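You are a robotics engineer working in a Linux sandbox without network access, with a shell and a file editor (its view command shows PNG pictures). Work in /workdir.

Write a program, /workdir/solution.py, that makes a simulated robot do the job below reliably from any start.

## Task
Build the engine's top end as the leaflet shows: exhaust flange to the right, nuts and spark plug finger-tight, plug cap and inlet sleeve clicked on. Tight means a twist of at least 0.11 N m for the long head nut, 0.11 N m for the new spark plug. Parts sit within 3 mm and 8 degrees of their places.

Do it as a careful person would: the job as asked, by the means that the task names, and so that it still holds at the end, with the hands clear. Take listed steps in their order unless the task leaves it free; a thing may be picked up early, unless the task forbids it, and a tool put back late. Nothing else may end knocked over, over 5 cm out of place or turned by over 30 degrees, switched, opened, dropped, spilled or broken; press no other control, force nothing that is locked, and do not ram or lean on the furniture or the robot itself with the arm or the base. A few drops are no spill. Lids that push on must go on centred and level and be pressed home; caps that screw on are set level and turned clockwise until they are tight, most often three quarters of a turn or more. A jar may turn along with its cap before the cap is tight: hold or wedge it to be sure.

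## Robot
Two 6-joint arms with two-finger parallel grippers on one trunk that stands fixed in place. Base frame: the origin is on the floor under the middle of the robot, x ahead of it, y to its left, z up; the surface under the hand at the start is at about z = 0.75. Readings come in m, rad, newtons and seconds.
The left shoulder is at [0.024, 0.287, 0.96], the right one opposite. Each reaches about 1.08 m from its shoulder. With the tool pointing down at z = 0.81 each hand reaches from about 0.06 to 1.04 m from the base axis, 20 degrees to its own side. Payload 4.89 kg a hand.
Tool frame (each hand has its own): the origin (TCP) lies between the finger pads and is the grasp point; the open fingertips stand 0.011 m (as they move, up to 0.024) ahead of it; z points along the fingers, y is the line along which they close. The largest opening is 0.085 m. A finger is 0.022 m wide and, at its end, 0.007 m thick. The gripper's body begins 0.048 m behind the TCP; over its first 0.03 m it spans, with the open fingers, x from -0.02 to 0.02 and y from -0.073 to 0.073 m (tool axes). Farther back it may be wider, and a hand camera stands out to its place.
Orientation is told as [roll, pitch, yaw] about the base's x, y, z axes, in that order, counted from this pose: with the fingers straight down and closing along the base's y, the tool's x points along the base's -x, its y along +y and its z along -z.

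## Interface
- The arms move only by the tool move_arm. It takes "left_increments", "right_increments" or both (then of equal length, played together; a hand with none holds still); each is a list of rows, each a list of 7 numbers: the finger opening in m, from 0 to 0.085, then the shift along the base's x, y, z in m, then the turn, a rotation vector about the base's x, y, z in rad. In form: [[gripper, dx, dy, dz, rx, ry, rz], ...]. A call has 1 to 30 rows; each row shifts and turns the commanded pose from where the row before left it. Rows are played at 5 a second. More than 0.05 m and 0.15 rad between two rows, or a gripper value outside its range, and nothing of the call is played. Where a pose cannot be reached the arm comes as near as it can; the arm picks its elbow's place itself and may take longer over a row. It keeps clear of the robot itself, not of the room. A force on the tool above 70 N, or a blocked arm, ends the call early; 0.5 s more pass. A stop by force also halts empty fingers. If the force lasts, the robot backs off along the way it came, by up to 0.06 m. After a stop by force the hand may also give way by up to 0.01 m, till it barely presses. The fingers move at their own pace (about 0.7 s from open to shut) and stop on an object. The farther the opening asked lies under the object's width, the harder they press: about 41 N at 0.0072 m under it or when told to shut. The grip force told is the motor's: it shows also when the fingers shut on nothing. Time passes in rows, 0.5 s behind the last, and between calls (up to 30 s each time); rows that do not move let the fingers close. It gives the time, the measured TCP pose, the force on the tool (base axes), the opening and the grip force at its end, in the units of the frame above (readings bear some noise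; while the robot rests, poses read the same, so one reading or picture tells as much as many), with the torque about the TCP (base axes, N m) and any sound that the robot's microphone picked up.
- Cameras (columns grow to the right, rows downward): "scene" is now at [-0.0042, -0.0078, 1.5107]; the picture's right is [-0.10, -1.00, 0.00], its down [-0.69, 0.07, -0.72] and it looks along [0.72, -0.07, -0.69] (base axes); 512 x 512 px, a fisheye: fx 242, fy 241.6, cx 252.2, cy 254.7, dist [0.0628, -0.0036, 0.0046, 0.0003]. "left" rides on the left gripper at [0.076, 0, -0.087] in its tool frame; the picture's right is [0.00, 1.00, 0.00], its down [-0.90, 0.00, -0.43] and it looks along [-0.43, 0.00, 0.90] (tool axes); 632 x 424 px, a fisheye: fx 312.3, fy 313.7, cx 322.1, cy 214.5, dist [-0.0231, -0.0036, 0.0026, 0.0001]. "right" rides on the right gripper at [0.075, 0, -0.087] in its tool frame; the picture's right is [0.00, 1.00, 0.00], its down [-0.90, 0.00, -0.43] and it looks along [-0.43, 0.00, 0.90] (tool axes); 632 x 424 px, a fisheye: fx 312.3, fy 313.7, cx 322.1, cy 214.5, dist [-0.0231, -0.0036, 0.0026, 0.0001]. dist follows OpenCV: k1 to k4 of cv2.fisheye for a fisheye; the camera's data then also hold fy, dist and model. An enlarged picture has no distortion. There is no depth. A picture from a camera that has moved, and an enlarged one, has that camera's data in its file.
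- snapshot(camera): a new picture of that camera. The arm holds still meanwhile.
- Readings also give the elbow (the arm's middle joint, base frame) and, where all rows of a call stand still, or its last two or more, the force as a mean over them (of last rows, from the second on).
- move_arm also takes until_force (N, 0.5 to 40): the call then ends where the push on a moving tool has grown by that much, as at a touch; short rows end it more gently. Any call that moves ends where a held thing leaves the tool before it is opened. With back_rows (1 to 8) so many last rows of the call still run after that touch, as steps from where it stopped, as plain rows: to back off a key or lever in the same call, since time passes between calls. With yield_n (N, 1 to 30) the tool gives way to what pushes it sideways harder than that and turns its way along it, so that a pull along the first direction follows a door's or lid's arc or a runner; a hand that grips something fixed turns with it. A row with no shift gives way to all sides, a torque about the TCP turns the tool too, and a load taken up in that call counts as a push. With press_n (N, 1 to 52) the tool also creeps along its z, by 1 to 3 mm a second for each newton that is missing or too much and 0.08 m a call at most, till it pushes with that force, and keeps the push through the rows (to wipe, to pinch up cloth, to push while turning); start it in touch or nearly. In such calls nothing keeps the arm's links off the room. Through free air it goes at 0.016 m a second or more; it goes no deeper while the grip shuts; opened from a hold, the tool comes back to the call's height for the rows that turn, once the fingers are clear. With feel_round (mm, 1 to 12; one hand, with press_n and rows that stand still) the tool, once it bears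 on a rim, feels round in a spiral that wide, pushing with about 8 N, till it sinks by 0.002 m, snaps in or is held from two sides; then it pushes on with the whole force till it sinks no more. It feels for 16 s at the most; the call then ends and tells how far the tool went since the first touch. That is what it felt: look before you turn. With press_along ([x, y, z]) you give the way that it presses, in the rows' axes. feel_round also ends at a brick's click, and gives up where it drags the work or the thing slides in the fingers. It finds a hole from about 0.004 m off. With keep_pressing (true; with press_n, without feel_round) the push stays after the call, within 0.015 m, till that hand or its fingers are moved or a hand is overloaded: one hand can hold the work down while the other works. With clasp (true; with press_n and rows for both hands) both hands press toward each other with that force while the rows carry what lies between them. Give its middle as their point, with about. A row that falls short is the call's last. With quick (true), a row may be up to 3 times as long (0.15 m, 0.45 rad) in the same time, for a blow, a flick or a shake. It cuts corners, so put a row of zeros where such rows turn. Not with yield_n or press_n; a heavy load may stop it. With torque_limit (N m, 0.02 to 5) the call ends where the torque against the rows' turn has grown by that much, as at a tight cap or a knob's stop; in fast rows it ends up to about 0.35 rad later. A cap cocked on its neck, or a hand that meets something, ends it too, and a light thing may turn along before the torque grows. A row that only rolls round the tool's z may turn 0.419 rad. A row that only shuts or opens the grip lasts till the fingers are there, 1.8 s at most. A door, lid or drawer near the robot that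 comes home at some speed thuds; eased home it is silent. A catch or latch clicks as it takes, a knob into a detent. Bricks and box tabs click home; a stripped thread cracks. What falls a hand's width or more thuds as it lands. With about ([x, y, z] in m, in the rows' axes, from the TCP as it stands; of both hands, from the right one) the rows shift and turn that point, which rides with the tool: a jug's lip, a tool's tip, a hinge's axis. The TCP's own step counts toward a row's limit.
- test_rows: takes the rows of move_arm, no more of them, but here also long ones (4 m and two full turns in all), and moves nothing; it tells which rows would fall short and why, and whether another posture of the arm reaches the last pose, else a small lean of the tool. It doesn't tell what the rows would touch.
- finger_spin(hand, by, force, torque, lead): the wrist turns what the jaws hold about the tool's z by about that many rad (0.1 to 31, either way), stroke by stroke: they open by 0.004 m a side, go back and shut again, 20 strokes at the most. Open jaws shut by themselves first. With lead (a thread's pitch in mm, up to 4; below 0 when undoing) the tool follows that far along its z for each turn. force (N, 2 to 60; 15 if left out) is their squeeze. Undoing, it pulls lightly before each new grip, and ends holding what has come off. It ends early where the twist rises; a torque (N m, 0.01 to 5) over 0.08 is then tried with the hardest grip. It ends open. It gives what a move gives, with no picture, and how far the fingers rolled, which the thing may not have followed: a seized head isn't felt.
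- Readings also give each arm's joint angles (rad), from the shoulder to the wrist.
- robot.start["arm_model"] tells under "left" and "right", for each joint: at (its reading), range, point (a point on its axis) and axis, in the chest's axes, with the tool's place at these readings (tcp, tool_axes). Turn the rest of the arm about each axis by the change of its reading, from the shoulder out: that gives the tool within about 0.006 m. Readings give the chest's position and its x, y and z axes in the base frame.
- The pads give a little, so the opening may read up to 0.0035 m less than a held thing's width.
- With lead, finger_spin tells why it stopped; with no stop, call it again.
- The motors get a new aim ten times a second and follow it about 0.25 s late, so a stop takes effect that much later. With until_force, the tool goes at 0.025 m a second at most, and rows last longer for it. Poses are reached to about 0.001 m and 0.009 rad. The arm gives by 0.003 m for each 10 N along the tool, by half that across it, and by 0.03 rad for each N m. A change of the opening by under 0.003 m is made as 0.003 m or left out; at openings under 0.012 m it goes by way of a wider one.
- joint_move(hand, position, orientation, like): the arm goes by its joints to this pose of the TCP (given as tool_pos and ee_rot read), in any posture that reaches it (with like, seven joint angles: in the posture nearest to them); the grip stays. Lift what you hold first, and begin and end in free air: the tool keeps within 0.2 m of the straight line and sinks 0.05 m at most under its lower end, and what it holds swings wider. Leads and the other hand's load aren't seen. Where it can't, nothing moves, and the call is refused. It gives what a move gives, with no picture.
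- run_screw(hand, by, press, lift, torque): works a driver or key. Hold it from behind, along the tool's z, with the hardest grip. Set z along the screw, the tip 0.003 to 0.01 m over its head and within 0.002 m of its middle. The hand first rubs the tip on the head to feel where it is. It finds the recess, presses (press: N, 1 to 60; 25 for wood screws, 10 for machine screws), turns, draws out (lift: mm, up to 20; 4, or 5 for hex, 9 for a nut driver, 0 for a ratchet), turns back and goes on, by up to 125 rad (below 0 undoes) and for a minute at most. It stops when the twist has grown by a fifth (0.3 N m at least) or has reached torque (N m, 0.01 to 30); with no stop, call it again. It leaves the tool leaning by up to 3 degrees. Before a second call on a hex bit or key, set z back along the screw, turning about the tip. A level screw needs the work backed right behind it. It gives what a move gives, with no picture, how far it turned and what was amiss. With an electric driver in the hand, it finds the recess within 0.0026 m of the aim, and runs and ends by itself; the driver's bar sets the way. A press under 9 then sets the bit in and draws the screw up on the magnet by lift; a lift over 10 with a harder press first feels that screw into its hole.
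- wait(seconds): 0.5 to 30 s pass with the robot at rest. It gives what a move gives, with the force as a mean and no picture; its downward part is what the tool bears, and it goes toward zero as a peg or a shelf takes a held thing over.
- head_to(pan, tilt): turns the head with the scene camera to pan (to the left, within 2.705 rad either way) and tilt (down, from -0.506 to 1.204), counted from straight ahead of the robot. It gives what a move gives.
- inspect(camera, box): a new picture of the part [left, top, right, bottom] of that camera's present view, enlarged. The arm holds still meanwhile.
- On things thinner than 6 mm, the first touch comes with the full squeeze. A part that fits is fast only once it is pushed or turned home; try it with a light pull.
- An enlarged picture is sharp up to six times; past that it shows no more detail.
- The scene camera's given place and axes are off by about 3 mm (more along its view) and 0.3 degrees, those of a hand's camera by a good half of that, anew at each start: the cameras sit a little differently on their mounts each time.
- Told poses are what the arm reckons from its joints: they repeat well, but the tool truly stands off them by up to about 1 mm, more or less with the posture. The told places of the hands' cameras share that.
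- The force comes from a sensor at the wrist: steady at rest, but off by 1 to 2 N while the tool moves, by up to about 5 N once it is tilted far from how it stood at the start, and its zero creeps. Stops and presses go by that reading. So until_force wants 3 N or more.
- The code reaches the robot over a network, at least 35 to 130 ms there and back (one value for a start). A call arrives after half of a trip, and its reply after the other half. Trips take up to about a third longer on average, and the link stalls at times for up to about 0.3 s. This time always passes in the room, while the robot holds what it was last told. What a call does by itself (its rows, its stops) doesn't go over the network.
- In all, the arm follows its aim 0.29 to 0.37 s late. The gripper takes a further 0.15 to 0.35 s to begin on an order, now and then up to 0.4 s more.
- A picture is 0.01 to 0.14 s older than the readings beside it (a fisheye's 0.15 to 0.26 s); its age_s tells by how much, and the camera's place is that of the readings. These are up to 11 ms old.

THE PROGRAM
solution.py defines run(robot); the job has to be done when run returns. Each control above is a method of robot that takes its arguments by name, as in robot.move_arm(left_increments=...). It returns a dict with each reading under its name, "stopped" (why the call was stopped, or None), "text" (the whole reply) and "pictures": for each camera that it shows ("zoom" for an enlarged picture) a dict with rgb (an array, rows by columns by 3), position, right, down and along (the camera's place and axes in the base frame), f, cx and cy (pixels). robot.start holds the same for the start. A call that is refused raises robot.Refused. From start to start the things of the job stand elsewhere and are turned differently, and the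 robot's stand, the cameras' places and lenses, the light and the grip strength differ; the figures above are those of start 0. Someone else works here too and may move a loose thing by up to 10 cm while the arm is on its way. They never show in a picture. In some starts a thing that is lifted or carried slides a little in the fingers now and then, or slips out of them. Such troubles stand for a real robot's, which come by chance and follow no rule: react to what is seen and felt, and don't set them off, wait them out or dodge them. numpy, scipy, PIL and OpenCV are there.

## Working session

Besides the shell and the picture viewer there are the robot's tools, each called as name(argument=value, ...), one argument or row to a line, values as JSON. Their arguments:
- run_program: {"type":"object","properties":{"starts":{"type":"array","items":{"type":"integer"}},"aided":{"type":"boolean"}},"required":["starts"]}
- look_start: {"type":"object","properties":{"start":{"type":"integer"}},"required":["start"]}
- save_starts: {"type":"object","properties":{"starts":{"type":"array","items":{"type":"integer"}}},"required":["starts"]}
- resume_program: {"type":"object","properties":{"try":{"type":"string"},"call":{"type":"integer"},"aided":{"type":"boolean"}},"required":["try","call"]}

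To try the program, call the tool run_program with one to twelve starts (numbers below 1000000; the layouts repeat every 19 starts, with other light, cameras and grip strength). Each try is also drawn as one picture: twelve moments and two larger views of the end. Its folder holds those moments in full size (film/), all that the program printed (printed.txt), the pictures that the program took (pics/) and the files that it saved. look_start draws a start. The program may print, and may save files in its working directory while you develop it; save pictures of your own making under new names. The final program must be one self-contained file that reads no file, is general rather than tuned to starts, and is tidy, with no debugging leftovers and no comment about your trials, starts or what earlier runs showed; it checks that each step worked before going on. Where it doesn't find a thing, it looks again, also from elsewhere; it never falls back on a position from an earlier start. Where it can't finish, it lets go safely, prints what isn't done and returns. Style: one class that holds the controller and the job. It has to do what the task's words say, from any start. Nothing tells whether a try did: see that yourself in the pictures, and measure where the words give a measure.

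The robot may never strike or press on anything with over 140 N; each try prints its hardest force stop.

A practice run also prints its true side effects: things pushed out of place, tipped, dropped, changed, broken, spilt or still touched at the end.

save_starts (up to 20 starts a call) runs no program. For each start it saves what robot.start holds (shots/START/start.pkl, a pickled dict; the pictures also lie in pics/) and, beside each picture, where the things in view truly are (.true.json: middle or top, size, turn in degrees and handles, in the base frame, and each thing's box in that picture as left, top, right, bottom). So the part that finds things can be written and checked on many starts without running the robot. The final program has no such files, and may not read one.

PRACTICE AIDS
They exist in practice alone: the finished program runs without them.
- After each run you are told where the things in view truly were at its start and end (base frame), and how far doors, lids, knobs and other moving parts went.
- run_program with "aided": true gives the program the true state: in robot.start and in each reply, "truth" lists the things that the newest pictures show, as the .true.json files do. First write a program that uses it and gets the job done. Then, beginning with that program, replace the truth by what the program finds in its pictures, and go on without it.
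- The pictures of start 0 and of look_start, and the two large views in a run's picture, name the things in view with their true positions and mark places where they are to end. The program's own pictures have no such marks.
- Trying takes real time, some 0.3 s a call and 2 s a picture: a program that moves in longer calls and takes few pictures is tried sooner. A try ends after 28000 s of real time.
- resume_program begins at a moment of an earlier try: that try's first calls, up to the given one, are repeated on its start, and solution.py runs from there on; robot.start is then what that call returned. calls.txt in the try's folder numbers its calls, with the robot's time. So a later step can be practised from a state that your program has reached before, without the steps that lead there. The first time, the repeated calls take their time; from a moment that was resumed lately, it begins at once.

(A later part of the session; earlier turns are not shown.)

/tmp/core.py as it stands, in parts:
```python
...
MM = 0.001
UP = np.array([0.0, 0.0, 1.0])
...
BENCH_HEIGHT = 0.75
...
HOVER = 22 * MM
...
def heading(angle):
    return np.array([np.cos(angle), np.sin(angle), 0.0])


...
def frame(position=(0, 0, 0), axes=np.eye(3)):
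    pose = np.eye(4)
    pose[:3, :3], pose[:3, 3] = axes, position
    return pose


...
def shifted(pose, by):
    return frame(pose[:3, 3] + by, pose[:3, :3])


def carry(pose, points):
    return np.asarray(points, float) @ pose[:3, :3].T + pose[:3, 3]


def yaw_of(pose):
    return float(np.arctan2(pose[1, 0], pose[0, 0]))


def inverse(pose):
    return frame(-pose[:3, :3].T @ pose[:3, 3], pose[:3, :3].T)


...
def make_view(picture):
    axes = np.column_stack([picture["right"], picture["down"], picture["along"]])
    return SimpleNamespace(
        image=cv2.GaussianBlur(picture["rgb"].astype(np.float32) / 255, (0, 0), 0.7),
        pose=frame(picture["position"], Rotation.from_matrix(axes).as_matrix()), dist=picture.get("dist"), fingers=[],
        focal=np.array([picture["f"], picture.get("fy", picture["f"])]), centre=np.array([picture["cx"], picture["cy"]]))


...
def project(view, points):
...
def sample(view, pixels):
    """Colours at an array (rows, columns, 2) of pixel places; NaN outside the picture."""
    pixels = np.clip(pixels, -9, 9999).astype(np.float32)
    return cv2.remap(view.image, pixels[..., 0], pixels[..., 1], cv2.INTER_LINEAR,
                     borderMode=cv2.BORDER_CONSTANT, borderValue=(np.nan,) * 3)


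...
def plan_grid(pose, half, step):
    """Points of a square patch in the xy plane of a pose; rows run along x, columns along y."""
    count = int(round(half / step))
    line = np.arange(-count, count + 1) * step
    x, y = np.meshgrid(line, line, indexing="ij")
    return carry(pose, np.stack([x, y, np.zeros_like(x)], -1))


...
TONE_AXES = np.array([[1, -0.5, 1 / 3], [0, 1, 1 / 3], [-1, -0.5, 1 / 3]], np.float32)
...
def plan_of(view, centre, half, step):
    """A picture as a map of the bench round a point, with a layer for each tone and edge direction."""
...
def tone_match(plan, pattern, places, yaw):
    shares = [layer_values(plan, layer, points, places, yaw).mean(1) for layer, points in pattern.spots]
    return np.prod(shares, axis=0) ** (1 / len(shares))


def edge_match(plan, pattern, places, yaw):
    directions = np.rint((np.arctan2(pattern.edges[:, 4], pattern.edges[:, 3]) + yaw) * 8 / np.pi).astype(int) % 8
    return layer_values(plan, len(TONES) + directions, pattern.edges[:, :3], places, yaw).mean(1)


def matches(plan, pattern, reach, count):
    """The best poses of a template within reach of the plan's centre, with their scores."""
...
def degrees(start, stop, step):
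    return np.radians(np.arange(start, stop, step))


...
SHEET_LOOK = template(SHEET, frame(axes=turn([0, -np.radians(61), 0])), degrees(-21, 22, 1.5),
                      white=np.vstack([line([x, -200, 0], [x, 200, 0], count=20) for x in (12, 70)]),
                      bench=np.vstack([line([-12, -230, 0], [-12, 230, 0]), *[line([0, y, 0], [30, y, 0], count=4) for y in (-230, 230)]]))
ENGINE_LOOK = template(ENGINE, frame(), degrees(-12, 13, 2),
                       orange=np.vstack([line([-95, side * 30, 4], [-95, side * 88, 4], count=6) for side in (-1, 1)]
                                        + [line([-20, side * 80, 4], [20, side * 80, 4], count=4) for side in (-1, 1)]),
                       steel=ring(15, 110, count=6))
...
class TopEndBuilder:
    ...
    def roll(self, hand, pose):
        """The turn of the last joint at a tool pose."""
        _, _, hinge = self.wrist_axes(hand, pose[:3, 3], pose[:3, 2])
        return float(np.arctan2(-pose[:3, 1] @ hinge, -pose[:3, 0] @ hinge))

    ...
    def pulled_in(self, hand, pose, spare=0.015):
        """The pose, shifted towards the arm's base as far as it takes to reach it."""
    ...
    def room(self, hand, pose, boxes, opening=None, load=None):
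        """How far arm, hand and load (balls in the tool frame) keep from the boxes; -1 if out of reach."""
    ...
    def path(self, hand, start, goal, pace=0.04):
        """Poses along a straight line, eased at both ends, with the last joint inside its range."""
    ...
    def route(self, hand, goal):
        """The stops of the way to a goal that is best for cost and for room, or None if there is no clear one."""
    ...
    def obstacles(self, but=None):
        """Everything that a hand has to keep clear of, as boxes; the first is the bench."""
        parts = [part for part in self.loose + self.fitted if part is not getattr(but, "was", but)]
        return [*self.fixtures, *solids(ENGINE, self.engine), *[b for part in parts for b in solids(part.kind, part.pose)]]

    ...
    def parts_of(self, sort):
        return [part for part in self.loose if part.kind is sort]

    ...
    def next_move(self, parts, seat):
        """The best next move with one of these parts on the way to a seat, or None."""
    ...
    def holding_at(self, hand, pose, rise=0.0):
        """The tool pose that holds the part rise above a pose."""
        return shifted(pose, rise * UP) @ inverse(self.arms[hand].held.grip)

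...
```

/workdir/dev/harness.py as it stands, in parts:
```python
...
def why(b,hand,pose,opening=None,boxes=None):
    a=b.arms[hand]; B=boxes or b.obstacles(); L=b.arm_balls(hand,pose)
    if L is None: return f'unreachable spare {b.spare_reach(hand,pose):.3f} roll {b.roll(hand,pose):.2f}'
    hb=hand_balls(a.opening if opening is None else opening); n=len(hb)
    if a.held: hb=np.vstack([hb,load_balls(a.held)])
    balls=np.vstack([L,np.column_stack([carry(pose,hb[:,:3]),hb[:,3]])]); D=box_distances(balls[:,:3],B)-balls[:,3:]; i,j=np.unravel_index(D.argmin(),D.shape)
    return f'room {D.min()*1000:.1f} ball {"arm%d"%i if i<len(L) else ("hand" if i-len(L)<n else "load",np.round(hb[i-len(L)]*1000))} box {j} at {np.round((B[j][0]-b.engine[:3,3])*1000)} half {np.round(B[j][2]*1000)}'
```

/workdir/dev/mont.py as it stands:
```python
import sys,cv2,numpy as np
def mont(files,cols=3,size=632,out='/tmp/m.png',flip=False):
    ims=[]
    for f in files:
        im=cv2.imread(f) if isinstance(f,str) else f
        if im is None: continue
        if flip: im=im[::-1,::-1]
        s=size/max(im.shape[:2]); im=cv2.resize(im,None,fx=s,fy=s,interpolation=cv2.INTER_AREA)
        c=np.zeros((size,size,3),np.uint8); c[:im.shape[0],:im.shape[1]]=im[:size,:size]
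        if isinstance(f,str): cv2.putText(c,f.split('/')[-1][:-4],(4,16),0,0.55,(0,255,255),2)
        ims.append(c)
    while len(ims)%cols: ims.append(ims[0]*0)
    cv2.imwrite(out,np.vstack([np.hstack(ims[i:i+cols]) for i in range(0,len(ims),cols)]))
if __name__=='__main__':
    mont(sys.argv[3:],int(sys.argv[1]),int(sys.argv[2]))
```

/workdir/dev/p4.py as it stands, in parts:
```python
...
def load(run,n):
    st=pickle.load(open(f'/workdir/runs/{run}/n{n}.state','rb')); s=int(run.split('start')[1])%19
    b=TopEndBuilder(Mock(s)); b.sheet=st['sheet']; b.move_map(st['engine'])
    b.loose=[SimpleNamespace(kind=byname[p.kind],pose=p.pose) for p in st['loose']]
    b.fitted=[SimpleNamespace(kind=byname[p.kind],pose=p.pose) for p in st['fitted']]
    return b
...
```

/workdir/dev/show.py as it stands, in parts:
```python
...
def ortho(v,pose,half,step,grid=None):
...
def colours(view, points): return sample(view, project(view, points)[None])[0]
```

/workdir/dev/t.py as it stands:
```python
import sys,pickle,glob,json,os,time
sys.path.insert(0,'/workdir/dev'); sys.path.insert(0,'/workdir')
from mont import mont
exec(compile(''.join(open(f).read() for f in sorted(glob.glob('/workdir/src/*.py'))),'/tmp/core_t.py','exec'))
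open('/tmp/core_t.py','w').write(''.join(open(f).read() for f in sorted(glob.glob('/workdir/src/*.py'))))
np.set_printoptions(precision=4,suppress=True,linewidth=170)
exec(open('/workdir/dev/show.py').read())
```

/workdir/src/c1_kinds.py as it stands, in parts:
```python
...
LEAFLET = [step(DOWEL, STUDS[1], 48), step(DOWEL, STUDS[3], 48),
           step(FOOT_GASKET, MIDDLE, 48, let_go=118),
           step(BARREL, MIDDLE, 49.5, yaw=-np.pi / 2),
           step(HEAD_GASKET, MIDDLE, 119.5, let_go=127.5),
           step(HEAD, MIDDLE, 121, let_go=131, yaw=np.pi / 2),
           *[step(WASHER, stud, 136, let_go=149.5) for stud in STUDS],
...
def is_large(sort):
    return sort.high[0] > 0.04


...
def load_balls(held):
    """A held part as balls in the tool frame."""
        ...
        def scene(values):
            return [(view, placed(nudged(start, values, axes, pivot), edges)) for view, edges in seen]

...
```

```bash
cd /workdir/dev; cat p4.py; cat > p7.py <<'E'
from p4 import *
run=sys.argv[1]; n=int(sys.argv[2])
b=load(run,n); seat=LEAFLET[n]
F=pickle.load(open(f'/workdir/runs/{run}/056_gasket_measure.fit','rb'))
for p in b.parts_of(seat.kind): p.pose=F['end']
m=b.next_move(b.parts_of(seat.kind),seat)
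hand=m.hand; arm=b.arms[hand]; b.loose=[p for p in b.loose if p is not m.part]
arm.aim=shifted(m.start@m.grip.tool,.028*UP); arm.opening=m.grip.width; arm.held=SimpleNamespace(kind=seat.kind,grip=inverse(m.grip.tool))
goal=shifted(m.goal,-seat.let_go*UP)
hover=b.pulled_in(hand,b.holding_at(hand,goal,seat.entry+HOVER),0.004)
asides=[shifted(hover,0.01*UP+way*heading(yaw_of(hover)+side)) for way,side in ((-0.07,0),(-0.085,0.9),(-0.085,-0.9),(-0.1,1.6),(-0.1,-1.6)) if is_large(seat.kind)]
asides=[p for p in asides if b.room(hand,p,b.obstacles(),load=load_balls(arm.held))>0.012]
stops=b.route(hand,asides[0] if asides else hover)
E=b.engine[:3,3]
print('sheet',(b.sheet[:3,3]*1000).round(),np.degrees(yaw_of(b.sheet)))
k=0
for a,c in zip([arm.aim,*stops],stops):
    for p in b.path(hand,a,c,0.03):
        k+=1
        print(k,((p[:3,3]-E)*1000).round(),((p@arm.held.grip)[:3,3]-E).round(3)*1000,round(np.degrees(yaw_of(p))),round(b.roll(hand,p),2),why(b,hand,p))
E
python3 p7.py 039_start50 2
```

```text
# planner check from a saved state: p4.py RUN N
from p1 import *
def load(run,n):
    st=pickle.load(open(f'/workdir/runs/{run}/n{n}.state','rb')); s=int(run.split('start')[1])%19
    b=TopEndBuilder(Mock(s)); b.sheet=st['sheet']; b.move_map(st['engine'])
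    b.loose=[SimpleNamespace(kind=byname[p.kind],pose=p.pose) for p in st['loose']]
    b.fitted=[SimpleNamespace(kind=byname[p.kind],pose=p.pose) for p in st['fitted']]
    return b
if __name__=='__main__':
    b=load(sys.argv[1],int(sys.argv[2])); seat=LEAFLET[int(sys.argv[2])]
    for part in b.parts_of(seat.kind):
        print(np.round((part.pose[:3,3]-b.engine[:3,3])*1000),part.pose[:3,2])
        sort=part.kind
        for g in (sort.grips if is_upright(part.pose) else sort.side_grips):
            t=part.pose@g.tool; h=b.headroom(t,g.width); t=shifted(t,h*UP)
            print(round(g.width*1000),round(g.cost,2),round(h*1000,1),why(b,'right',t,g.width+.0045,b.obstacles(but=part)[1:]),round(b.room('right',t,b.obstacles()[:1],g.width)*1000,1))
        print(len(b.picks(part))); t0=time.time(); m=b.next_move([part],seat); print(m and desc(b,m),time.time()-t0)
sheet [112.   8.   0.] 1.5000000000000002
1 [ -7. 336.  70.] [ 29. 336.  52.] -90 1.53 room 4.0 ball arm3 box 9 at [211. 979. 375.] half [ 242.  520. 1125.]
2 [ -7. 336.  82.] [ 29. 336.  64.] -90 1.53 room 4.0 ball arm3 box 9 at [211. 979. 375.] half [ 242.  520. 1125.]
3 [ -9. 331.  84.] [ 28. 331.  66.] -90 1.54 room 4.5 ball arm3 box 9 at [211. 979. 375.] half [ 242.  520. 1125.]
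4 [-12. 317.  90.] [ 24. 317.  72.] -90 1.56 room 6.3 ball arm3 box 9 at [211. 979. 375.] half [ 242.  520. 1125.]
5 [-18. 297.  98.] [ 18. 297.  80.] -90 1.59 room 11.8 ball arm3 box 9 at [211. 979. 375.] half [ 242.  520. 1125.]
6 [-24. 274. 108.] [ 12. 274.  90.] -90 1.62 room 21.8 ball arm3 box 9 at [211. 979. 375.] half [ 242.  520. 1125.]
7 [-31. 249. 118.] [  5. 249. 100.] -90 1.66 room 35.4 ball arm3 box 9 at [211. 979. 375.] half [ 242.  520. 1125.]
8 [-38. 225. 127.] [ -2. 225. 109.] -90 1.69 room 43.6 ball ('hand', array([-8., 12., 21.,  4.])) box 23 at [-129.  194.   32.] half [52. 52. 32.]
9 [-43. 205. 135.] [ -7. 205. 117.] -90 1.72 room 47.9 ball ('hand', array([-8., 12., 21.,  4.])) box 24 at [-129.  194.   35.] half [45. 45. 35.]
10 [-47. 191. 141.] [-11. 191. 123.] -90 1.74 room 51.9 ball ('hand', array([-8., 12., 21.,  4.])) box 24 at [-129.  194.   35.] half [45. 45. 35.]
11 [-48. 186. 143.] [-12. 186. 125.] -90 1.75 room 53.5 ball ('hand', array([-8., 12., 21.,  4.])) box 24 at [-129.  194.   35.] half [45. 45. 35.]
12 [-47. 184. 143.] [-11. 184. 125.] -91 1.73 room 54.8 ball ('hand', array([-8., 12., 21.,  4.])) box 24 at [-129.  194.   35.] half [45. 45. 35.]
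13 [-43. 180. 145.] [ -7. 177. 127.] -94 1.69 room 58.6 ball ('hand', array([-8., 12., 21.,  4.])) box 24 at [-129.  194.   35.] half [45. 45. 35.]
14 [-38. 172. 148.] [ -2. 167. 130.] -99 1.62 room 64.8 ball ('hand', array([ 8., 12., 21.,  4.])) box 24 at [-129.  194.   35.] half [45. 45. 35.]
15 [-30. 163. 152.] [  5. 154. 134.] -104 1.52 room 62.8 ball ('load', array([ 44., -80.,  17.,   1.])) box 19 at [33. 32. 77.] half [ 4.  4. 76.]
16 [-21. 151. 157.] [ 13. 138. 139.] -111 1.42 room 44.0 ball ('load', array([ 44., -80.,  17.,   1.])) box 19 at [33. 32. 77.] half [ 4.  4. 76.]
17 [-11. 139. 162.] [ 21. 121. 144.] -119 1.3 room 24.3 ball ('load', array([ 44., -80.,  17.,   1.])) box 19 at [33. 32. 77.] half [ 4.  4. 76.]
18 [ -0. 125. 167.] [ 29. 103. 149.] -127 1.17 room 5.1 ball ('load', array([ 44., -80.,  17.,   1.])) box 19 at [33. 32. 77.] half [ 4.  4. 76.]
19 [ 11. 111. 173.] [ 36.  85. 155.] -136 1.03 room 5.7 ball ('load', array([ 44., -63.,  17.,   1.])) box 19 at [33. 32. 77.] half [ 4.  4. 76.]
20 [ 22.  97. 179.] [ 43.  68. 160.] -144 0.9 room 7.5 ball ('load', array([ 27., -63.,  17.,   1.])) box 19 at [33. 32. 77.] half [ 4.  4. 76.]
21 [ 33.  83. 184.] [ 50.  52. 166.] -152 0.77 room 12.9 ball ('load', array([ 27., -45.,  17.,   1.])) box 19 at [33. 32. 77.] half [ 4.  4. 76.]
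22 [ 43.  71. 189.] [ 55.  37. 171.] -160 0.65 room 18.2 ball ('load', array([ 27., -27.,  17.,   1.])) box 19 at [33. 32. 77.] half [ 4.  4. 76.]
23 [ 52.  59. 194.] [ 60.  24. 176.] -166 0.54 room 21.9 ball ('hand', array([  8., -12.,  21.,   4.])) box 19 at [33. 32. 77.] half [ 4.  4. 76.]
24 [ 59.  50. 198.] [ 64.  14. 179.] -172 0.45 room 26.0 ball ('hand', array([  8., -12.,  21.,   4.])) box 19 at [33. 32. 77.] half [ 4.  4. 76.]
25 [ 65.  42. 200.] [ 67.   6. 182.] -176 0.38 room 29.5 ball ('load', array([ 27., -10.,  17.,   1.])) box 19 at [33. 32. 77.] half [ 4.  4. 76.]
26 [ 69.  38. 202.] [ 69.   1. 184.] -179 0.34 room 31.8 ball ('load', array([ 44., -10.,  17.,   1.])) box 19 at [33. 32. 77.] half [ 4.  4. 76.]
27 [ 70.  36. 203.] [ 70.  -0. 185.] 180 0.32 room 32.4 ball ('load', array([ 44., -63.,  17.,   1.])) box 22 at [ 32. -33.  77.] half [ 4.  4. 76.]
```

```bash
cd /workdir; sed -n 72,112p runs/039_start56/printed.txt | cut -c1-260; echo; sed -n 315,345p runs/039_start54/printed.txt | cut -c1-260
```

```text
    fit 041_engine_engine_in q 0.79 d [ 1.2  0.1 -0. ] t [-0.  0. -0.]
    fit 042_gasket_fit_in_seat q 0.81 d [ 0.3 -0.4 -0.4] t [-0.2  0.1 -0.2]
  SEAT green foot gasket (array([ 0.3, -0.4, -0.4]), np.float64(0.2))
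STATE n3 call 120 clock 319.3
===== 3 cylinder barrel
    stock 043 at [-126.  138.] + -
    fit 044_barrel_measure q 0.97 d [-0.2  0.6 -0. ] t [ 0. -0. -3.]
    fit 045_flange_flange_side q 0.41 d [ 0.  -0.3 -0.1] t [-0. -0.  0.]
    fit 046_flange_flange_side q 0.00 d [-0. -0.  0.] t [0. 0. 0.]
    fit 047_flange_flange_side q 0.01 d [ 0.  0. -0.] t [-0. -0.  0.]
    fit 048_flange_flange_side q 0.00 d [0. 0. 0.] t [0. 0. 0.]
  pick cylinder barrel left at [-128.2  136.6   35. ] lean 0 w 26/35 cost 0.6 -> seat
    fit 049_barrel_measure q 0.79 d [0.4 0.3 0.1] t [-0. -0. -0.]
 335.7 #127 l until_force=6: tcp [-89.4 142.6  84.9] F [-0.3  0.5  0.4] gap 34.4/0.0 
 338.8 #129 l jaws 13.7: tcp [-89.1 142.9  85.3] F [1.5 2.1 0.6] gap 26.0/37.8 
 340.4 #130 l : tcp [-89.2 142.7 113.5] part [-128.4  136.6   28.4] F [-0.1  0.2  0.5] gap 13.6/0.1 stopped in row 5 (left hand): the held thing left the tool
Trying again: the left arm stopped in row 5 (left hand): the held thing left the tool; the commanded pose is now the measured one.
 343.3 #132 l jaws 28.7: tcp [-89.1 142.8 113.6] part [-128.1  136.8   28.5] F [-0.4  0.4  0.6] gap 28.8/0.1 
    stock 050 at [-128.  137.] + barrel[-112, 129]1.7 -
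    stock 051 at [-112.  129.] + -
    fit 052_barrel_measure q 0.47 d [-0.4  1.2  0. ] t [-0.  -0.  -0.7]
    fit 053_barrel_measure q 0.89 d [ 0.2 -2.5  2.6] t [-3.9 -0.6 -0.2]
    fit 054_flange_flange_side q 0.73 d [ 0.1 -0.4 -0.2] t [-0. -0. -0.]
    fit 055_flange_flange_side q 0.07 d [-0.3  0.   0.1] t [ 0. -0.  0.]
    fit 056_flange_flange_side q 0.06 d [ 0.1 -0.6  0. ] t [0. 0. 0.]
    fit 057_flange_flange_side q 0.00 d [0. 0. 0.] t [-0.  0.  0.]
  pick cylinder barrel left at [-114.2  129.5   37.7] lean 4 w 26/35 cost 0.6 -> seat
    fit 058_barrel_measure q 0.80 d [-0.3 -0.1  0.2] t [ 0. -0.  0.]
 368.9 #142 l until_force=6: tcp [-76.7 138.5  87.1] F [-0.3  0.   0.6] gap 34.8/0.1 
 371.8 #144 l jaws 13.7: tcp [-76.3 138.5  87.3] F [ 2.4 -0.6  0.4] gap 26.0/38.0 
    fit 059_barrel_check_grip q 0.81 d [ 0.  -0.4  1.3] t [ 1.2 -0.4  1.4]
 383.7 #148 l : tcp [-81.8   9.  260.2] part [-62.7  41.3 174.1] F [0.  0.4 0.5] gap 13.6/0.0 heard: thud | stopped in row 1 (left hand): the held thing left the tool
Trying again: the left arm stopped in row 1 (left hand): the held thing left the tool; the commanded pose is now the measured one.
 386.6 #150 l jaws 28.7: tcp [-81.8   8.9 260.3] part [-62.7  41.  174.1] F [0.4 0.4 0.6] gap 28.8/0.0 
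    stock 060 at [-63.  41.] + -
    stock 061 at [-100.  -10.] + -
    stock 062 at [-100. -210.] + nut[38, -250]1.3 -
    stock 063 at [-100. -410.] + -
    stock 064 at [ 120. -410.] + -
    stock 065 at [ 120. -210.] + - washer[15, -148]1.6 nut[38, -250]1.3
    stock 066 at [120. -10.] + washer[15, -148]2.0 -

 967.8 #370 r jaws 19.8: tcp [-119.3 -238.2   23.1] part [-109.  -219.9   -0.3] F [-0.3 -2.1 -2.1] gap 20.2/0.1 
    stock 196 at [-109. -220.] + nut[-19, -124]1.1 - nut[-129, -320]0.8
    fit 197_nut_measure q 0.45 d [ 0.2 -0.   0. ] t [ 0.  0. -0.]
  pick long head nut right at [-109.1 -220.3   12. ] lean 0 w 13/22 cost 0.3 -> seat
    fit 198_nut_measure q 0.68 d [ 0.1  0.5 -0.1] t [-0.   0.   0.6]
 983.6 #378 r until_force=6: tcp [-108.8 -219.9   39.2] F [ 1.2  0.7 -0.6] gap 21.6/0.1 
 986.7 #380 r jaws 1.0: tcp [-108.8 -219.9   39.3] F [ 1.2  0.5 -0.5] gap 13.0/34.0 
    fit 199_nut_check_grip q 0.57 d [-0.4  0.1 -0.3] t [ 0.  -0.2 -0. ]
 991.2 #383 r : tcp [ -73.3 -220.6  138.2] part [ -73.1 -220.7   99.1] F [ 1.6  0.4 -1. ] gap 0.0/27.2 stopped in row 5 (right hand): the held thing left the tool
Trying again: the right arm stopped in row 5 (right hand): the held thing left the tool; the commanded pose is now the measured one.
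 994.1 #385 r jaws 16.0: tcp [ -73.2 -220.6  138.2] part [ -73.  -220.7   99.1] F [ 1.4  0.3 -1.3] gap 15.8/0.1 
    stock 200 at [128. -77.] + nut[6, -115]1.1 -
    fit 201_nut_measure q 0.71 d [-0.1 -0.6 -0.9] t [-0.4 -0.  -0. ]
  pick long head nut right at [128.8 -76.9   6.4] lean 30 w 15/24 cost 1.2 -> (array([130.2, -79.6,   0. ]), '')
    fit 202_nut_measure q 0.79 d [ 0.1 -0.5 -0.8] t [ 0.4  0.  -0. ]
1011.2 #393 r until_force=6: tcp [125.2 -87.4  27.5] F [ 0.1 -0.4 -1.5] gap 24.1/0.0 
1014.0 #395 r jaws 3.0: tcp [125.3 -87.5  27.7] F [ 0.5 -0.3 -1.2] gap 14.8/33.8 
    fit 203_nut_check_grip q 0.67 d [ 0.6 -0.3  0.4] t [-0.   0.3 -0. ]
    fit 204_nut_check_grip q 0.70 d [-0.5  0.  -0.2] t [ 0.  -0.3 -0. ]
1028.8 #402 r until_force=3: tcp [ 129.8 -100.7   21.9] part [129.8 -79.3  -2.1] F [-1.2 -1.5 -1.3] gap 14.8/33.5 stopped in row 10 (right hand): FORCE
1031.7 #404 r jaws 19.8: tcp [ 129.7 -100.8   22.7] part [129.5 -79.4  -1.3] F [-1.4 -1.7 -1.6] gap 20.2/0.2 
    stock 205 at [130. -80.] + -
    fit 206_nut_measure q 0.46 d [-0.9  1.5  0. ] t [-0.  -0.  -0.1]
  pick long head nut right at [130.2 -78.2  12. ] lean 0 w 13/22 cost 0.7 -> seat
    fit 207_nut_measure q 0.62 d [ 0.3 -1.3 -0. ] t [ 0. -0. -1.]
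1055.6 #413 r until_force=6: tcp [130.5 -79.2  37.8] F [ 1.5  1.2 -0.4] gap 22.3/0.0 
1058.5 #415 r jaws 1.0: tcp [130.5 -79.2  37.9] F [ 1.3  1.1 -0.5] gap 13.3/33.8 
    fit 208_nut_check_grip q 0.71 d [ 0.3 -0.4  0.4] t [-0.  -0.6  0. ]
    fit 209_engine_engine_in q 0.76 d [0.8 0.3 0. ] t [-0.  0.  0.]
    fit 210_nut_check_grip q 0.75 d [0.3 0.2 0.3] t [-0.  -0.1 -0. ]
1074.3 #425 r settled [ 0.1  0.1 -0.3]: tcp [-32.  -31.2 193.8] part [-31.4 -32.1 155.2] F [ 1.2  1.1 -0.9] gap 13.3/34.0 
```

View /workdir/runs/039_start53/film.png

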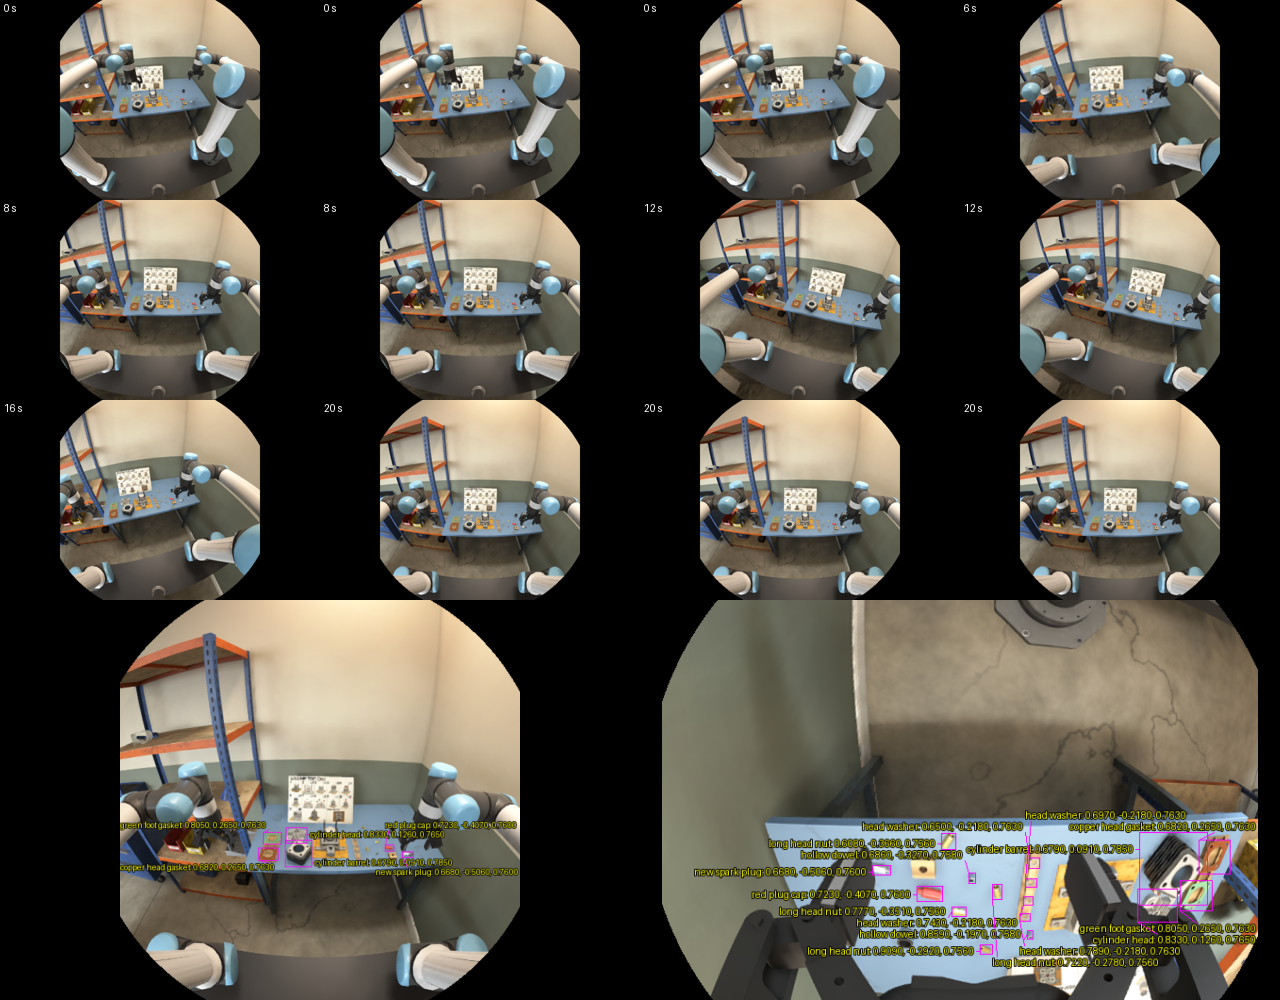

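```bash
cd /workdir/dev; ls ../runs/039_start53/pics; cat show.py; cat > s53.py <<'E'
from t import *
from PIL import Image
def loadpic(f):
    j=json.load(open(f[:-4]+'.json')); j['rgb']=np.array(Image.open(f).convert('RGB'))
    return j
for f in sorted(glob.glob('/workdir/runs/039_start53/pics/*scene.png')):
    j=loadpic(f); view=make_view(j)
    plan=plan_of(view, np.array([0.8, 0, BENCH_HEIGHT]), 0.6, 4 * MM)
    engines = matches(plan, ENGINE_LOOK, 0.4, 4)
    print(os.path.basename(f),[(round(s,2),p[:2,3].round(3)) for s,p in engines])
    if engines:
        e=engines[0][1]
        print('  tone',tone_match(plan,ENGINE_LOOK,e[None,:3,3],yaw_of(e)),'edge',edge_match(plan,ENGINE_LOOK,e[None,:3,3],yaw_of(e)))
        sheets = matches(plan_of(view, carry(e, [0.22, 0, 0]), 0.6, 4 * MM), SHEET_LOOK, 0.22, 4)
        print('   ',[(round(s,2),p[:2,3].round(3)) for s,p in sheets])
E
python3 s53.py
```

```text
000_left.json
000_left.png
000_right.json
000_right.png
000_scene.json
000_scene.png
001_scene.json
001_scene.png
006_scene.json
006_scene.png
010_scene.json
010_scene.png
014_scene.json
014_scene.png
018_scene.json
018_scene.png
def mkview(pic):
    return make_view(pic)
def lv(f): return mkview(pickle.load(open(f+'.pkl','rb')))
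def movedview(v,d):
    return SimpleNamespace(**{**vars(v),'pose':v.pose@frame(d[:3],turn(d[3:6]))})
def dumpview(v,name,**extra):
    d={k:x for k,x in vars(v).items() if k not in('image','features')}; d.update(extra)
    cv2.imwrite(name+'.png',(np.clip(v.image,0,1)*255+0.5).astype(np.uint8)[:,:,::-1]); pickle.dump(d,open(name+'.vw','wb'))
def loadview(name):
    name=name[:-3] if name.endswith('.vw') else name
    v=SimpleNamespace(**pickle.load(open(name+'.vw','rb'))); v.image=cv2.imread(name+'.png')[:,:,::-1].astype(np.float32)/255; v.fingers=[(*b,0.0)[:4] for b in v.fingers]; return v
def draw(v,edges,s=1,col=(0,255,0),im=None):
    if im is None:
        im=(np.clip(v.image,0,1)*255).astype(np.uint8)[:,:,::-1].copy()
        if s!=1: im=cv2.resize(im,None,fx=s,fy=s,interpolation=cv2.INTER_CUBIC)
    for p in project(v,edges[:,:3]):
        if np.all(abs(p)<5000): cv2.circle(im,tuple(np.round(((p+0.5)*s-0.5)*16).astype(int)),16,col,-1,cv2.LINE_AA,4)
    return im
def drawpart(v,sort,pose,**k): return draw(v,placed(pose,seen_edges(sort,pose,v)),**k)
def ortho(v,pose,half,step,grid=None):
    im=np.nan_to_num(sample(v,project(v,plan_grid(pose,half,step))))[::-1,::-1,::-1]
    im=(np.clip(im,0,1)*255).astype(np.uint8).copy(); n=im.shape[0]
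    if grid:
        for k in range(-int(half/grid),int(half/grid)+1):
            p=int(round((n-1)/2-k*grid/step))
            o=im.copy(); cv2.line(o,(p,0),(p,n),(0,255,255),1); cv2.line(o,(0,p),(n,p),(0,255,255),1); im=cv2.addWeighted(o,0.25,im,0.75,0)
            cv2.putText(im,f'{k*grid*1000:.0f}',(p+1,n-4),0,0.35,(0,255,255),1); cv2.putText(im,f'{k*grid*1000:.0f}',(1,p-2),0,0.35,(0,255,255),1)
    return im
def truth_pose(t,K):
    c=np.array(t['centre']); yaw=np.radians(t['yaw'])
    if t['tilt']>45:
        p=lying(c,yaw+LYING_YAW); return shifted(p,-p[:3,2]*K.height/2)
    p=upright(c-UP*K.height/2,yaw)
    if K is BARREL: p=p@frame([-.007,0,0])
    if K is NUT or K is PLUG: p=p@upright([0,0,0],np.pi/2)
    return p
LYING_YAW=-np.pi/2
def colours(view, points): return sample(view, project(view, points)[None])[0]
000_scene.png [(0.15, array([ 0.78 , -0.068])), (0.09, array([ 0.864, -0.072]))]
  tone [0.2978] edge [0.5004]
    [(0.11, array([ 0.772, -0.024]))]
001_scene.png [(0.15, array([ 0.78 , -0.068])), (0.09, array([0.56 , 0.348])), (0.09, array([ 0.864, -0.072]))]
  tone [0.2936] edge [0.51]
    [(0.11, array([ 0.776, -0.02 ]))]
006_scene.png [(0.15, array([ 0.78 , -0.068]))]
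  tone [0.2821] edge [0.5158]
    [(0.12, array([ 0.976, -0.008]))]
010_scene.png [(0.16, array([ 0.776, -0.068]))]
  tone [0.2996] edge [0.5267]
    [(0.11, array([ 0.78 , -0.028]))]
014_scene.png [(0.14, array([ 0.78 , -0.068])), (0.08, array([0.564, 0.344]))]
  tone [0.286] edge [0.499]
    [(0.1, array([ 0.976, -0.02 ]))]
018_scene.png [(0.14, array([ 0.78 , -0.068])), (0.08, array([0.572, 0.364]))]
  tone [0.2601] edge [0.5471]
    [(0.11, array([ 0.783, -0.023]))]
```

```bash
cd /workdir/dev; cat > s53b.py <<'E'
from t import *
from PIL import Image
def loadpic(f):
    j=json.load(open(f[:-4]+'.json')); j['rgb']=np.array(Image.open(f).convert('RGB'))
    return j
fs=sorted(glob.glob('/workdir/runs/03[3569]*/pics/001_scene.png'))+sorted(glob.glob('/workdir/shots/*/pics/*scene.png'))
ims=[]
for f in fs:
    j=loadpic(f); view=make_view(j)
    c=np.array([0.8, 0, BENCH_HEIGHT])
    plan=plan_of(view, c, 0.6, 4 * MM)
    engines = matches(plan, ENGINE_LOOK, 0.4, 4)
    e=engines[0][1]
    sheets = matches(plan_of(view, carry(e, [0.22, 0, 0]), 0.6, 4 * MM), SHEET_LOOK, 0.22, 4)
    pts=plan_grid(frame(c),.6,.004); col=sample(view,project(view,pts)); T=np.log(col+.04)@TONE_AXES
    cool=abs(T[...,0]-np.nanpercentile(T[...,0],15))<.1; ref=np.median(T[cool],0)
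    tb=(np.log(colours(view,carry(e,[[x,y,0] for x in (-.17,0.1) for y in (-.55,-.5,-.3,.4)]))+.04)@TONE_AXES)
    print(f.split('/')[3],[round(s,2) for s,p in engines[:2]],[round(s,2) for s,p in sheets[:2]],'ref',ref.round(2),'bench',np.median(tb,0).round(2),'cool',cool.mean().round(2))
    if '53' in f or '52' in f: ims.append(ortho(view,frame(c),.6,.002))
mont(ims,2,600)
E
python3 s53b.py
```

```text
033_start20 [0.49, 0.2] [0.34, 0.13] ref [-0.25  0.   -0.65] bench [-0.25  0.01 -0.64] cool 0.24
033_start21 [0.5, 0.21] [0.45, 0.12] ref [-0.16  0.02 -0.52] bench [-0.17  0.03 -0.51] cool 0.25
033_start22 [0.55, 0.21] [0.45, 0.16] ref [-0.27  0.   -0.55] bench [-0.27  0.   -0.54] cool 0.23
033_start25 [0.53, 0.2] [0.44, 0.14] ref [-0.25  0.01 -0.63] bench [-0.27  0.01 -0.63] cool 0.24
035_start27 [0.39, 0.16] [0.51, 0.1] ref [-0.25  0.02 -0.77] bench [-0.29  0.03 -0.79] cool 0.23
035_start30 [0.5, 0.21] [0.43, 0.16] ref [-0.24 -0.01 -0.78] bench [-0.25 -0.01 -0.78] cool 0.23
035_start31 [0.47, 0.25] [0.4, 0.14] ref [-0.22  0.02 -0.68] bench [-0.24  0.02 -0.68] cool 0.23
035_start33 [0.53, 0.23] [0.3, 0.14] ref [-0.32  0.03 -0.41] bench [-0.31  0.03 -0.43] cool 0.21
036_start30 [0.5, 0.21] [0.43, 0.16] ref [-0.24 -0.01 -0.78] bench [-0.25 -0.01 -0.78] cool 0.23
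036_start38 [0.5, 0.19] [0.4, 0.11] ref [-0.15 -0.01 -0.56] bench [-0.16 -0.01 -0.55] cool 0.24
036_start39 [0.5, 0.21] [0.46, 0.14] ref [-0.23  0.   -0.66] bench [-0.23  0.01 -0.67] cool 0.25
036_start42 [0.5, 0.21] [0.38, 0.12] ref [-0.28  0.01 -0.51] bench [-0.28  0.02 -0.49] cool 0.23
036_start43 [0.49, 0.21] [0.33, 0.12] ref [-0.24 -0.   -0.48] bench [-0.24 -0.   -0.45] cool 0.22
036_start45 [0.55, 0.23] [0.41, 0.14] ref [-0.32  0.03 -0.52] bench [-0.33  0.03 -0.54] cool 0.22
036_start47 [0.54, 0.2] [0.59, 0.15] ref [-0.25 -0.   -0.74] bench [-0.25 -0.01 -0.73] cool 0.28
036_start48 [0.47, 0.2] [0.29, 0.13] ref [-0.26  0.02 -0.58] bench [-0.26  0.03 -0.57] cool 0.22
039_start49 [0.51, 0.2] [0.33, 0.16] ref [-0.33  0.03 -0.49] bench [-0.33  0.03 -0.49] cool 0.24
039_start50 [0.48, 0.21] [0.33, 0.12] ref [-0.27  0.01 -0.57] bench [-0.27  0.01 -0.56] cool 0.25
039_start51 [0.48, 0.19] [0.29, 0.13] ref [-0.27 -0.01 -0.5 ] bench [-0.27 -0.01 -0.49] cool 0.26
039_start52 [0.51, 0.21] [0.46, 0.12] ref [-0.21 -0.01 -0.75] bench [-0.22 -0.01 -0.72] cool 0.23
039_start53 [0.15, 0.09] [0.11] ref [-0.2   0.06 -0.05] bench [-0.22  0.07 -0.06] cool 0.24
039_start54 [0.47, 0.2] [0.38, 0.11] ref [-0.24  0.03 -0.61] bench [-0.24  0.03 -0.57] cool 0.23
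039_start55 [0.49, 0.22] [0.39, 0.16] ref [-0.2   0.02 -0.51] bench [-0.2   0.02 -0.51] cool 0.23
039_start56 [0.48, 0.2] [0.34, 0.12] ref [-0.29  0.02 -0.36] bench [-0.3   0.02 -0.36] cool 0.22
039_start57 [0.5, 0.2] [0.42, 0.13] ref [-0.25  0.01 -0.63] bench [-0.24  0.01 -0.62] cool 0.23
039_start58 [0.5, 0.2] [0.4, 0.12] ref [-0.26  0.03 -0.55] bench [-0.26  0.03 -0.54] cool 0.25
039_start59 [0.51, 0.22] [0.41, 0.18] ref [-0.3   0.   -0.55] bench [-0.3   0.   -0.56] cool 0.23
039_start60 [0.49, 0.2] [0.35, 0.12] ref [-0.22  0.03 -0.36] bench [-0.22  0.03 -0.36] cool 0.22
0 [0.52, 0.2] [0.6, 0.14] ref [-0.18  0.01 -0.65] bench [-0.19  0.01 -0.64] cool 0.25
1 [0.51, 0.22] [0.53, 0.15] ref [-0.31  0.03 -0.54] bench [-0.31  0.03 -0.54] cool 0.23
10 [0.33, 0.18] [0.21, 0.12] ref [-0.1   0.01 -0.33] bench [-0.1   0.01 -0.33] cool 0.23
11 [0.52, 0.2] [0.32, 0.17] ref [-0.27  0.05 -0.43] bench [-0.28  0.05 -0.44] cool 0.22
12 [0.5, 0.21] [0.27, 0.12] ref [-0.28  0.01 -0.55] bench [-0.28  0.02 -0.56] cool 0.22
13 [0.49, 0.2] [0.36, 0.13] ref [-0.23  0.01 -0.55] bench [-0.24  0.01 -0.54] cool 0.27
14 [0.51, 0.19] [0.44, 0.14] ref [-0.18  0.02 -0.86] bench [-0.19  0.02 -0.84] cool 0.22
15 [0.5, 0.21] [0.55, 0.12] ref [-0.31  0.03 -0.56] bench [-0.31  0.03 -0.55] cool 0.23
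16 [0.52, 0.2] [0.43, 0.13] ref [-0.17  0.   -0.59] bench [-0.17  0.01 -0.57] cool 0.25
17 [0.52, 0.22] [0.32, 0.16] ref [-0.24 -0.01 -0.46] bench [-0.24 -0.01 -0.48] cool 0.24
18 [0.53, 0.19] [0.36, 0.15] ref [-0.34  0.01 -0.62] bench [-0.34  0.01 -0.66] cool 0.23
2 [0.49, 0.21] [0.44, 0.12] ref [-0.29  0.02 -0.56] bench [-0.29  0.02 -0.55] cool 0.25
3 [0.48, 0.19] [0.37, 0.12] ref [-0.28  0.01 -0.32] bench [-0.28  0.01 -0.3 ] cool 0.23
4 [0.51, 0.18] [0.33, 0.11] ref [-0.21  0.01 -0.65] bench [-0.23  0.01 -0.65] cool 0.24
5 [0.47, 0.19] [0.31, 0.11] ref [-0.22  0.02 -0.52] bench [-0.22  0.02 -0.49] cool 0.22
6 [0.45, 0.19] [0.39, 0.12] ref [-0.34  0.01 -0.25] bench [-0.35  0.01 -0.24] cool 0.24
7 [0.51, 0.22] [0.52, 0.16] ref [-0.22  0.02 -0.43] bench [-0.23  0.02 -0.44] cool 0.2
8 [0.47, 0.17] [0.4, 0.12] ref [-0.25  0.01 -0.69] bench [-0.25  0.01 -0.7 ] cool 0.24
9 [0.53, 0.21] [0.38, 0.15] ref [-0.18  0.02 -0.38] bench [-0.18  0.02 -0.39] cool 0.27
```

View /tmp/m.png

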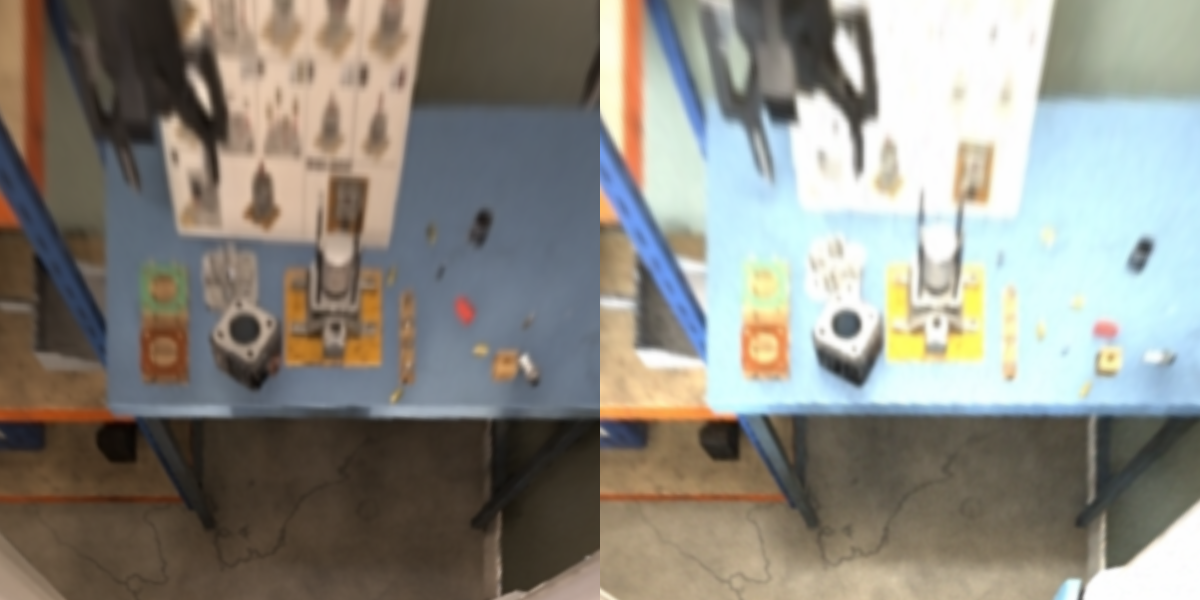

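save_starts(
  starts=[1000,1001,1002,1003,1004,1005,1006,1007,1008,1009,1010,1011,1012,1013,1014,1015,1016,1017,1018,1019],
)

```text
shots/1000: start.pkl, pics/000_scene.true.json, pics/000_right.true.json, pics/000_left.true.json
shots/1001: start.pkl, pics/000_scene.true.json, pics/000_right.true.json, pics/000_left.true.json
shots/1002: start.pkl, pics/000_scene.true.json, pics/000_right.true.json, pics/000_left.true.json
shots/1003: start.pkl, pics/000_scene.true.json, pics/000_right.true.json, pics/000_left.true.json
shots/1004: start.pkl, pics/000_scene.true.json, pics/000_right.true.json, pics/000_left.true.json
shots/1005: start.pkl, pics/000_scene.true.json, pics/000_right.true.json, pics/000_left.true.json
shots/1006: start.pkl, pics/000_scene.true.json, pics/000_right.true.json, pics/000_left.true.json
shots/1007: start.pkl, pics/000_scene.true.json, pics/000_right.true.json, pics/000_left.true.json
shots/1008: start.pkl, pics/000_scene.true.json, pics/000_right.true.json, pics/000_left.true.json
shots/1009: start.pkl, pics/000_scene.true.json, pics/000_right.true.json, pics/000_left.true.json
shots/1010: start.pkl, pics/000_scene.true.json, pics/000_right.true.json, pics/000_left.true.json
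shots/1011: start.pkl, pics/000_scene.true.json, pics/000_right.true.json, pics/000_left.true.json
shots/1012: start.pkl, pics/000_scene.true.json, pics/000_right.true.json, pics/000_left.true.json
shots/1013: start.pkl, pics/000_scene.true.json, pics/000_right.true.json, pics/000_left.true.json
shots/1014: start.pkl, pics/000_scene.true.json, pics/000_right.true.json, pics/000_left.true.json
shots/1015: start.pkl, pics/000_scene.true.json, pics/000_right.true.json, pics/000_left.true.json
shots/1016: start.pkl, pics/000_scene.true.json, pics/000_right.true.json, pics/000_left.true.json
shots/1017: start.pkl, pics/000_scene.true.json, pics/000_right.true.json, pics/000_left.true.json
shots/1018: start.pkl, pics/000_scene.true.json, pics/000_right.true.json, pics/000_left.true.json
shots/1019: start.pkl, pics/000_scene.true.json, pics/000_right.true.json, pics/000_left.true.json
```

save_starts(
  starts=[1020,1021,1022,1023,1024,1025,1026,1027,1028,1029,1030,1031,1032,1033,1034,1035,1036,1037,1038,1039],
)

```text
shots/1020: start.pkl, pics/000_scene.true.json, pics/000_right.true.json, pics/000_left.true.json
shots/1021: start.pkl, pics/000_scene.true.json, pics/000_right.true.json, pics/000_left.true.json
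shots/1022: start.pkl, pics/000_scene.true.json, pics/000_right.true.json, pics/000_left.true.json
shots/1023: start.pkl, pics/000_scene.true.json, pics/000_right.true.json, pics/000_left.true.json
shots/1024: start.pkl, pics/000_scene.true.json, pics/000_right.true.json, pics/000_left.true.json
shots/1025: start.pkl, pics/000_scene.true.json, pics/000_right.true.json, pics/000_left.true.json
shots/1026: start.pkl, pics/000_scene.true.json, pics/000_right.true.json, pics/000_left.true.json
shots/1027: start.pkl, pics/000_scene.true.json, pics/000_right.true.json, pics/000_left.true.json
shots/1028: start.pkl, pics/000_scene.true.json, pics/000_right.true.json, pics/000_left.true.json
shots/1029: start.pkl, pics/000_scene.true.json, pics/000_right.true.json, pics/000_left.true.json
shots/1030: start.pkl, pics/000_scene.true.json, pics/000_right.true.json, pics/000_left.true.json
shots/1031: start.pkl, pics/000_scene.true.json, pics/000_right.true.json, pics/000_left.true.json
shots/1032: start.pkl, pics/000_scene.true.json, pics/000_right.true.json, pics/000_left.true.json
shots/1033: start.pkl, pics/000_scene.true.json, pics/000_right.true.json, pics/000_left.true.json
shots/1034: start.pkl, pics/000_scene.true.json, pics/000_right.true.json, pics/000_left.true.json
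shots/1035: start.pkl, pics/000_scene.true.json, pics/000_right.true.json, pics/000_left.true.json
shots/1036: start.pkl, pics/000_scene.true.json, pics/000_right.true.json, pics/000_left.true.json
shots/1037: start.pkl, pics/000_scene.true.json, pics/000_right.true.json, pics/000_left.true.json
shots/1038: start.pkl, pics/000_scene.true.json, pics/000_right.true.json, pics/000_left.true.json
shots/1039: start.pkl, pics/000_scene.true.json, pics/000_right.true.json, pics/000_left.true.json
```

save_starts(
  starts=[1040,1041,1042,1043,1044,1045,1046,1047,1048,1049,1050,1051,1052,1053,1054,1055,1056,1057,1058,1059],
)

```text
shots/1040: start.pkl, pics/000_scene.true.json, pics/000_right.true.json, pics/000_left.true.json
shots/1041: start.pkl, pics/000_scene.true.json, pics/000_right.true.json, pics/000_left.true.json
shots/1042: start.pkl, pics/000_scene.true.json, pics/000_right.true.json, pics/000_left.true.json
shots/1043: start.pkl, pics/000_scene.true.json, pics/000_right.true.json, pics/000_left.true.json
shots/1044: start.pkl, pics/000_scene.true.json, pics/000_right.true.json, pics/000_left.true.json
shots/1045: start.pkl, pics/000_scene.true.json, pics/000_right.true.json, pics/000_left.true.json
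shots/1046: start.pkl, pics/000_scene.true.json, pics/000_right.true.json, pics/000_left.true.json
shots/1047: start.pkl, pics/000_scene.true.json, pics/000_right.true.json, pics/000_left.true.json
shots/1048: start.pkl, pics/000_scene.true.json, pics/000_right.true.json, pics/000_left.true.json
shots/1049: start.pkl, pics/000_scene.true.json, pics/000_right.true.json, pics/000_left.true.json
shots/1050: start.pkl, pics/000_scene.true.json, pics/000_right.true.json, pics/000_left.true.json
shots/1051: start.pkl, pics/000_scene.true.json, pics/000_right.true.json, pics/000_left.true.json
shots/1052: start.pkl, pics/000_scene.true.json, pics/000_right.true.json, pics/000_left.true.json
shots/1053: start.pkl, pics/000_scene.true.json, pics/000_right.true.json, pics/000_left.true.json
shots/1054: start.pkl, pics/000_scene.true.json, pics/000_right.true.json, pics/000_left.true.json
shots/1055: start.pkl, pics/000_scene.true.json, pics/000_right.true.json, pics/000_left.true.json
shots/1056: start.pkl, pics/000_scene.true.json, pics/000_right.true.json, pics/000_left.true.json
shots/1057: start.pkl, pics/000_scene.true.json, pics/000_right.true.json, pics/000_left.true.json
shots/1058: start.pkl, pics/000_scene.true.json, pics/000_right.true.json, pics/000_left.true.json
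shots/1059: start.pkl, pics/000_scene.true.json, pics/000_right.true.json, pics/000_left.true.json
```

save_starts(
  starts=[1060,1061,1062,1063,1064,1065,1066,1067,1068,1069,1070,1071,1072,1073,1074,1075,1076,1077,1078,1079],
)

```text
shots/1060: start.pkl, pics/000_scene.true.json, pics/000_right.true.json, pics/000_left.true.json
shots/1061: start.pkl, pics/000_scene.true.json, pics/000_right.true.json, pics/000_left.true.json
shots/1062: start.pkl, pics/000_scene.true.json, pics/000_right.true.json, pics/000_left.true.json
shots/1063: start.pkl, pics/000_scene.true.json, pics/000_right.true.json, pics/000_left.true.json
shots/1064: start.pkl, pics/000_scene.true.json, pics/000_right.true.json, pics/000_left.true.json
shots/1065: start.pkl, pics/000_scene.true.json, pics/000_right.true.json, pics/000_left.true.json
shots/1066: start.pkl, pics/000_scene.true.json, pics/000_right.true.json, pics/000_left.true.json
shots/1067: start.pkl, pics/000_scene.true.json, pics/000_right.true.json, pics/000_left.true.json
shots/1068: start.pkl, pics/000_scene.true.json, pics/000_right.true.json, pics/000_left.true.json
shots/1069: start.pkl, pics/000_scene.true.json, pics/000_right.true.json, pics/000_left.true.json
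shots/1070: start.pkl, pics/000_scene.true.json, pics/000_right.true.json, pics/000_left.true.json
shots/1071: start.pkl, pics/000_scene.true.json, pics/000_right.true.json, pics/000_left.true.json
shots/1072: start.pkl, pics/000_scene.true.json, pics/000_right.true.json, pics/000_left.true.json
shots/1073: start.pkl, pics/000_scene.true.json, pics/000_right.true.json, pics/000_left.true.json
shots/1074: start.pkl, pics/000_scene.true.json, pics/000_right.true.json, pics/000_left.true.json
shots/1075: start.pkl, pics/000_scene.true.json, pics/000_right.true.json, pics/000_left.true.json
shots/1076: start.pkl, pics/000_scene.true.json, pics/000_right.true.json, pics/000_left.true.json
shots/1077: start.pkl, pics/000_scene.true.json, pics/000_right.true.json, pics/000_left.true.json
shots/1078: start.pkl, pics/000_scene.true.json, pics/000_right.true.json, pics/000_left.true.json
shots/1079: start.pkl, pics/000_scene.true.json, pics/000_right.true.json, pics/000_left.true.json
```

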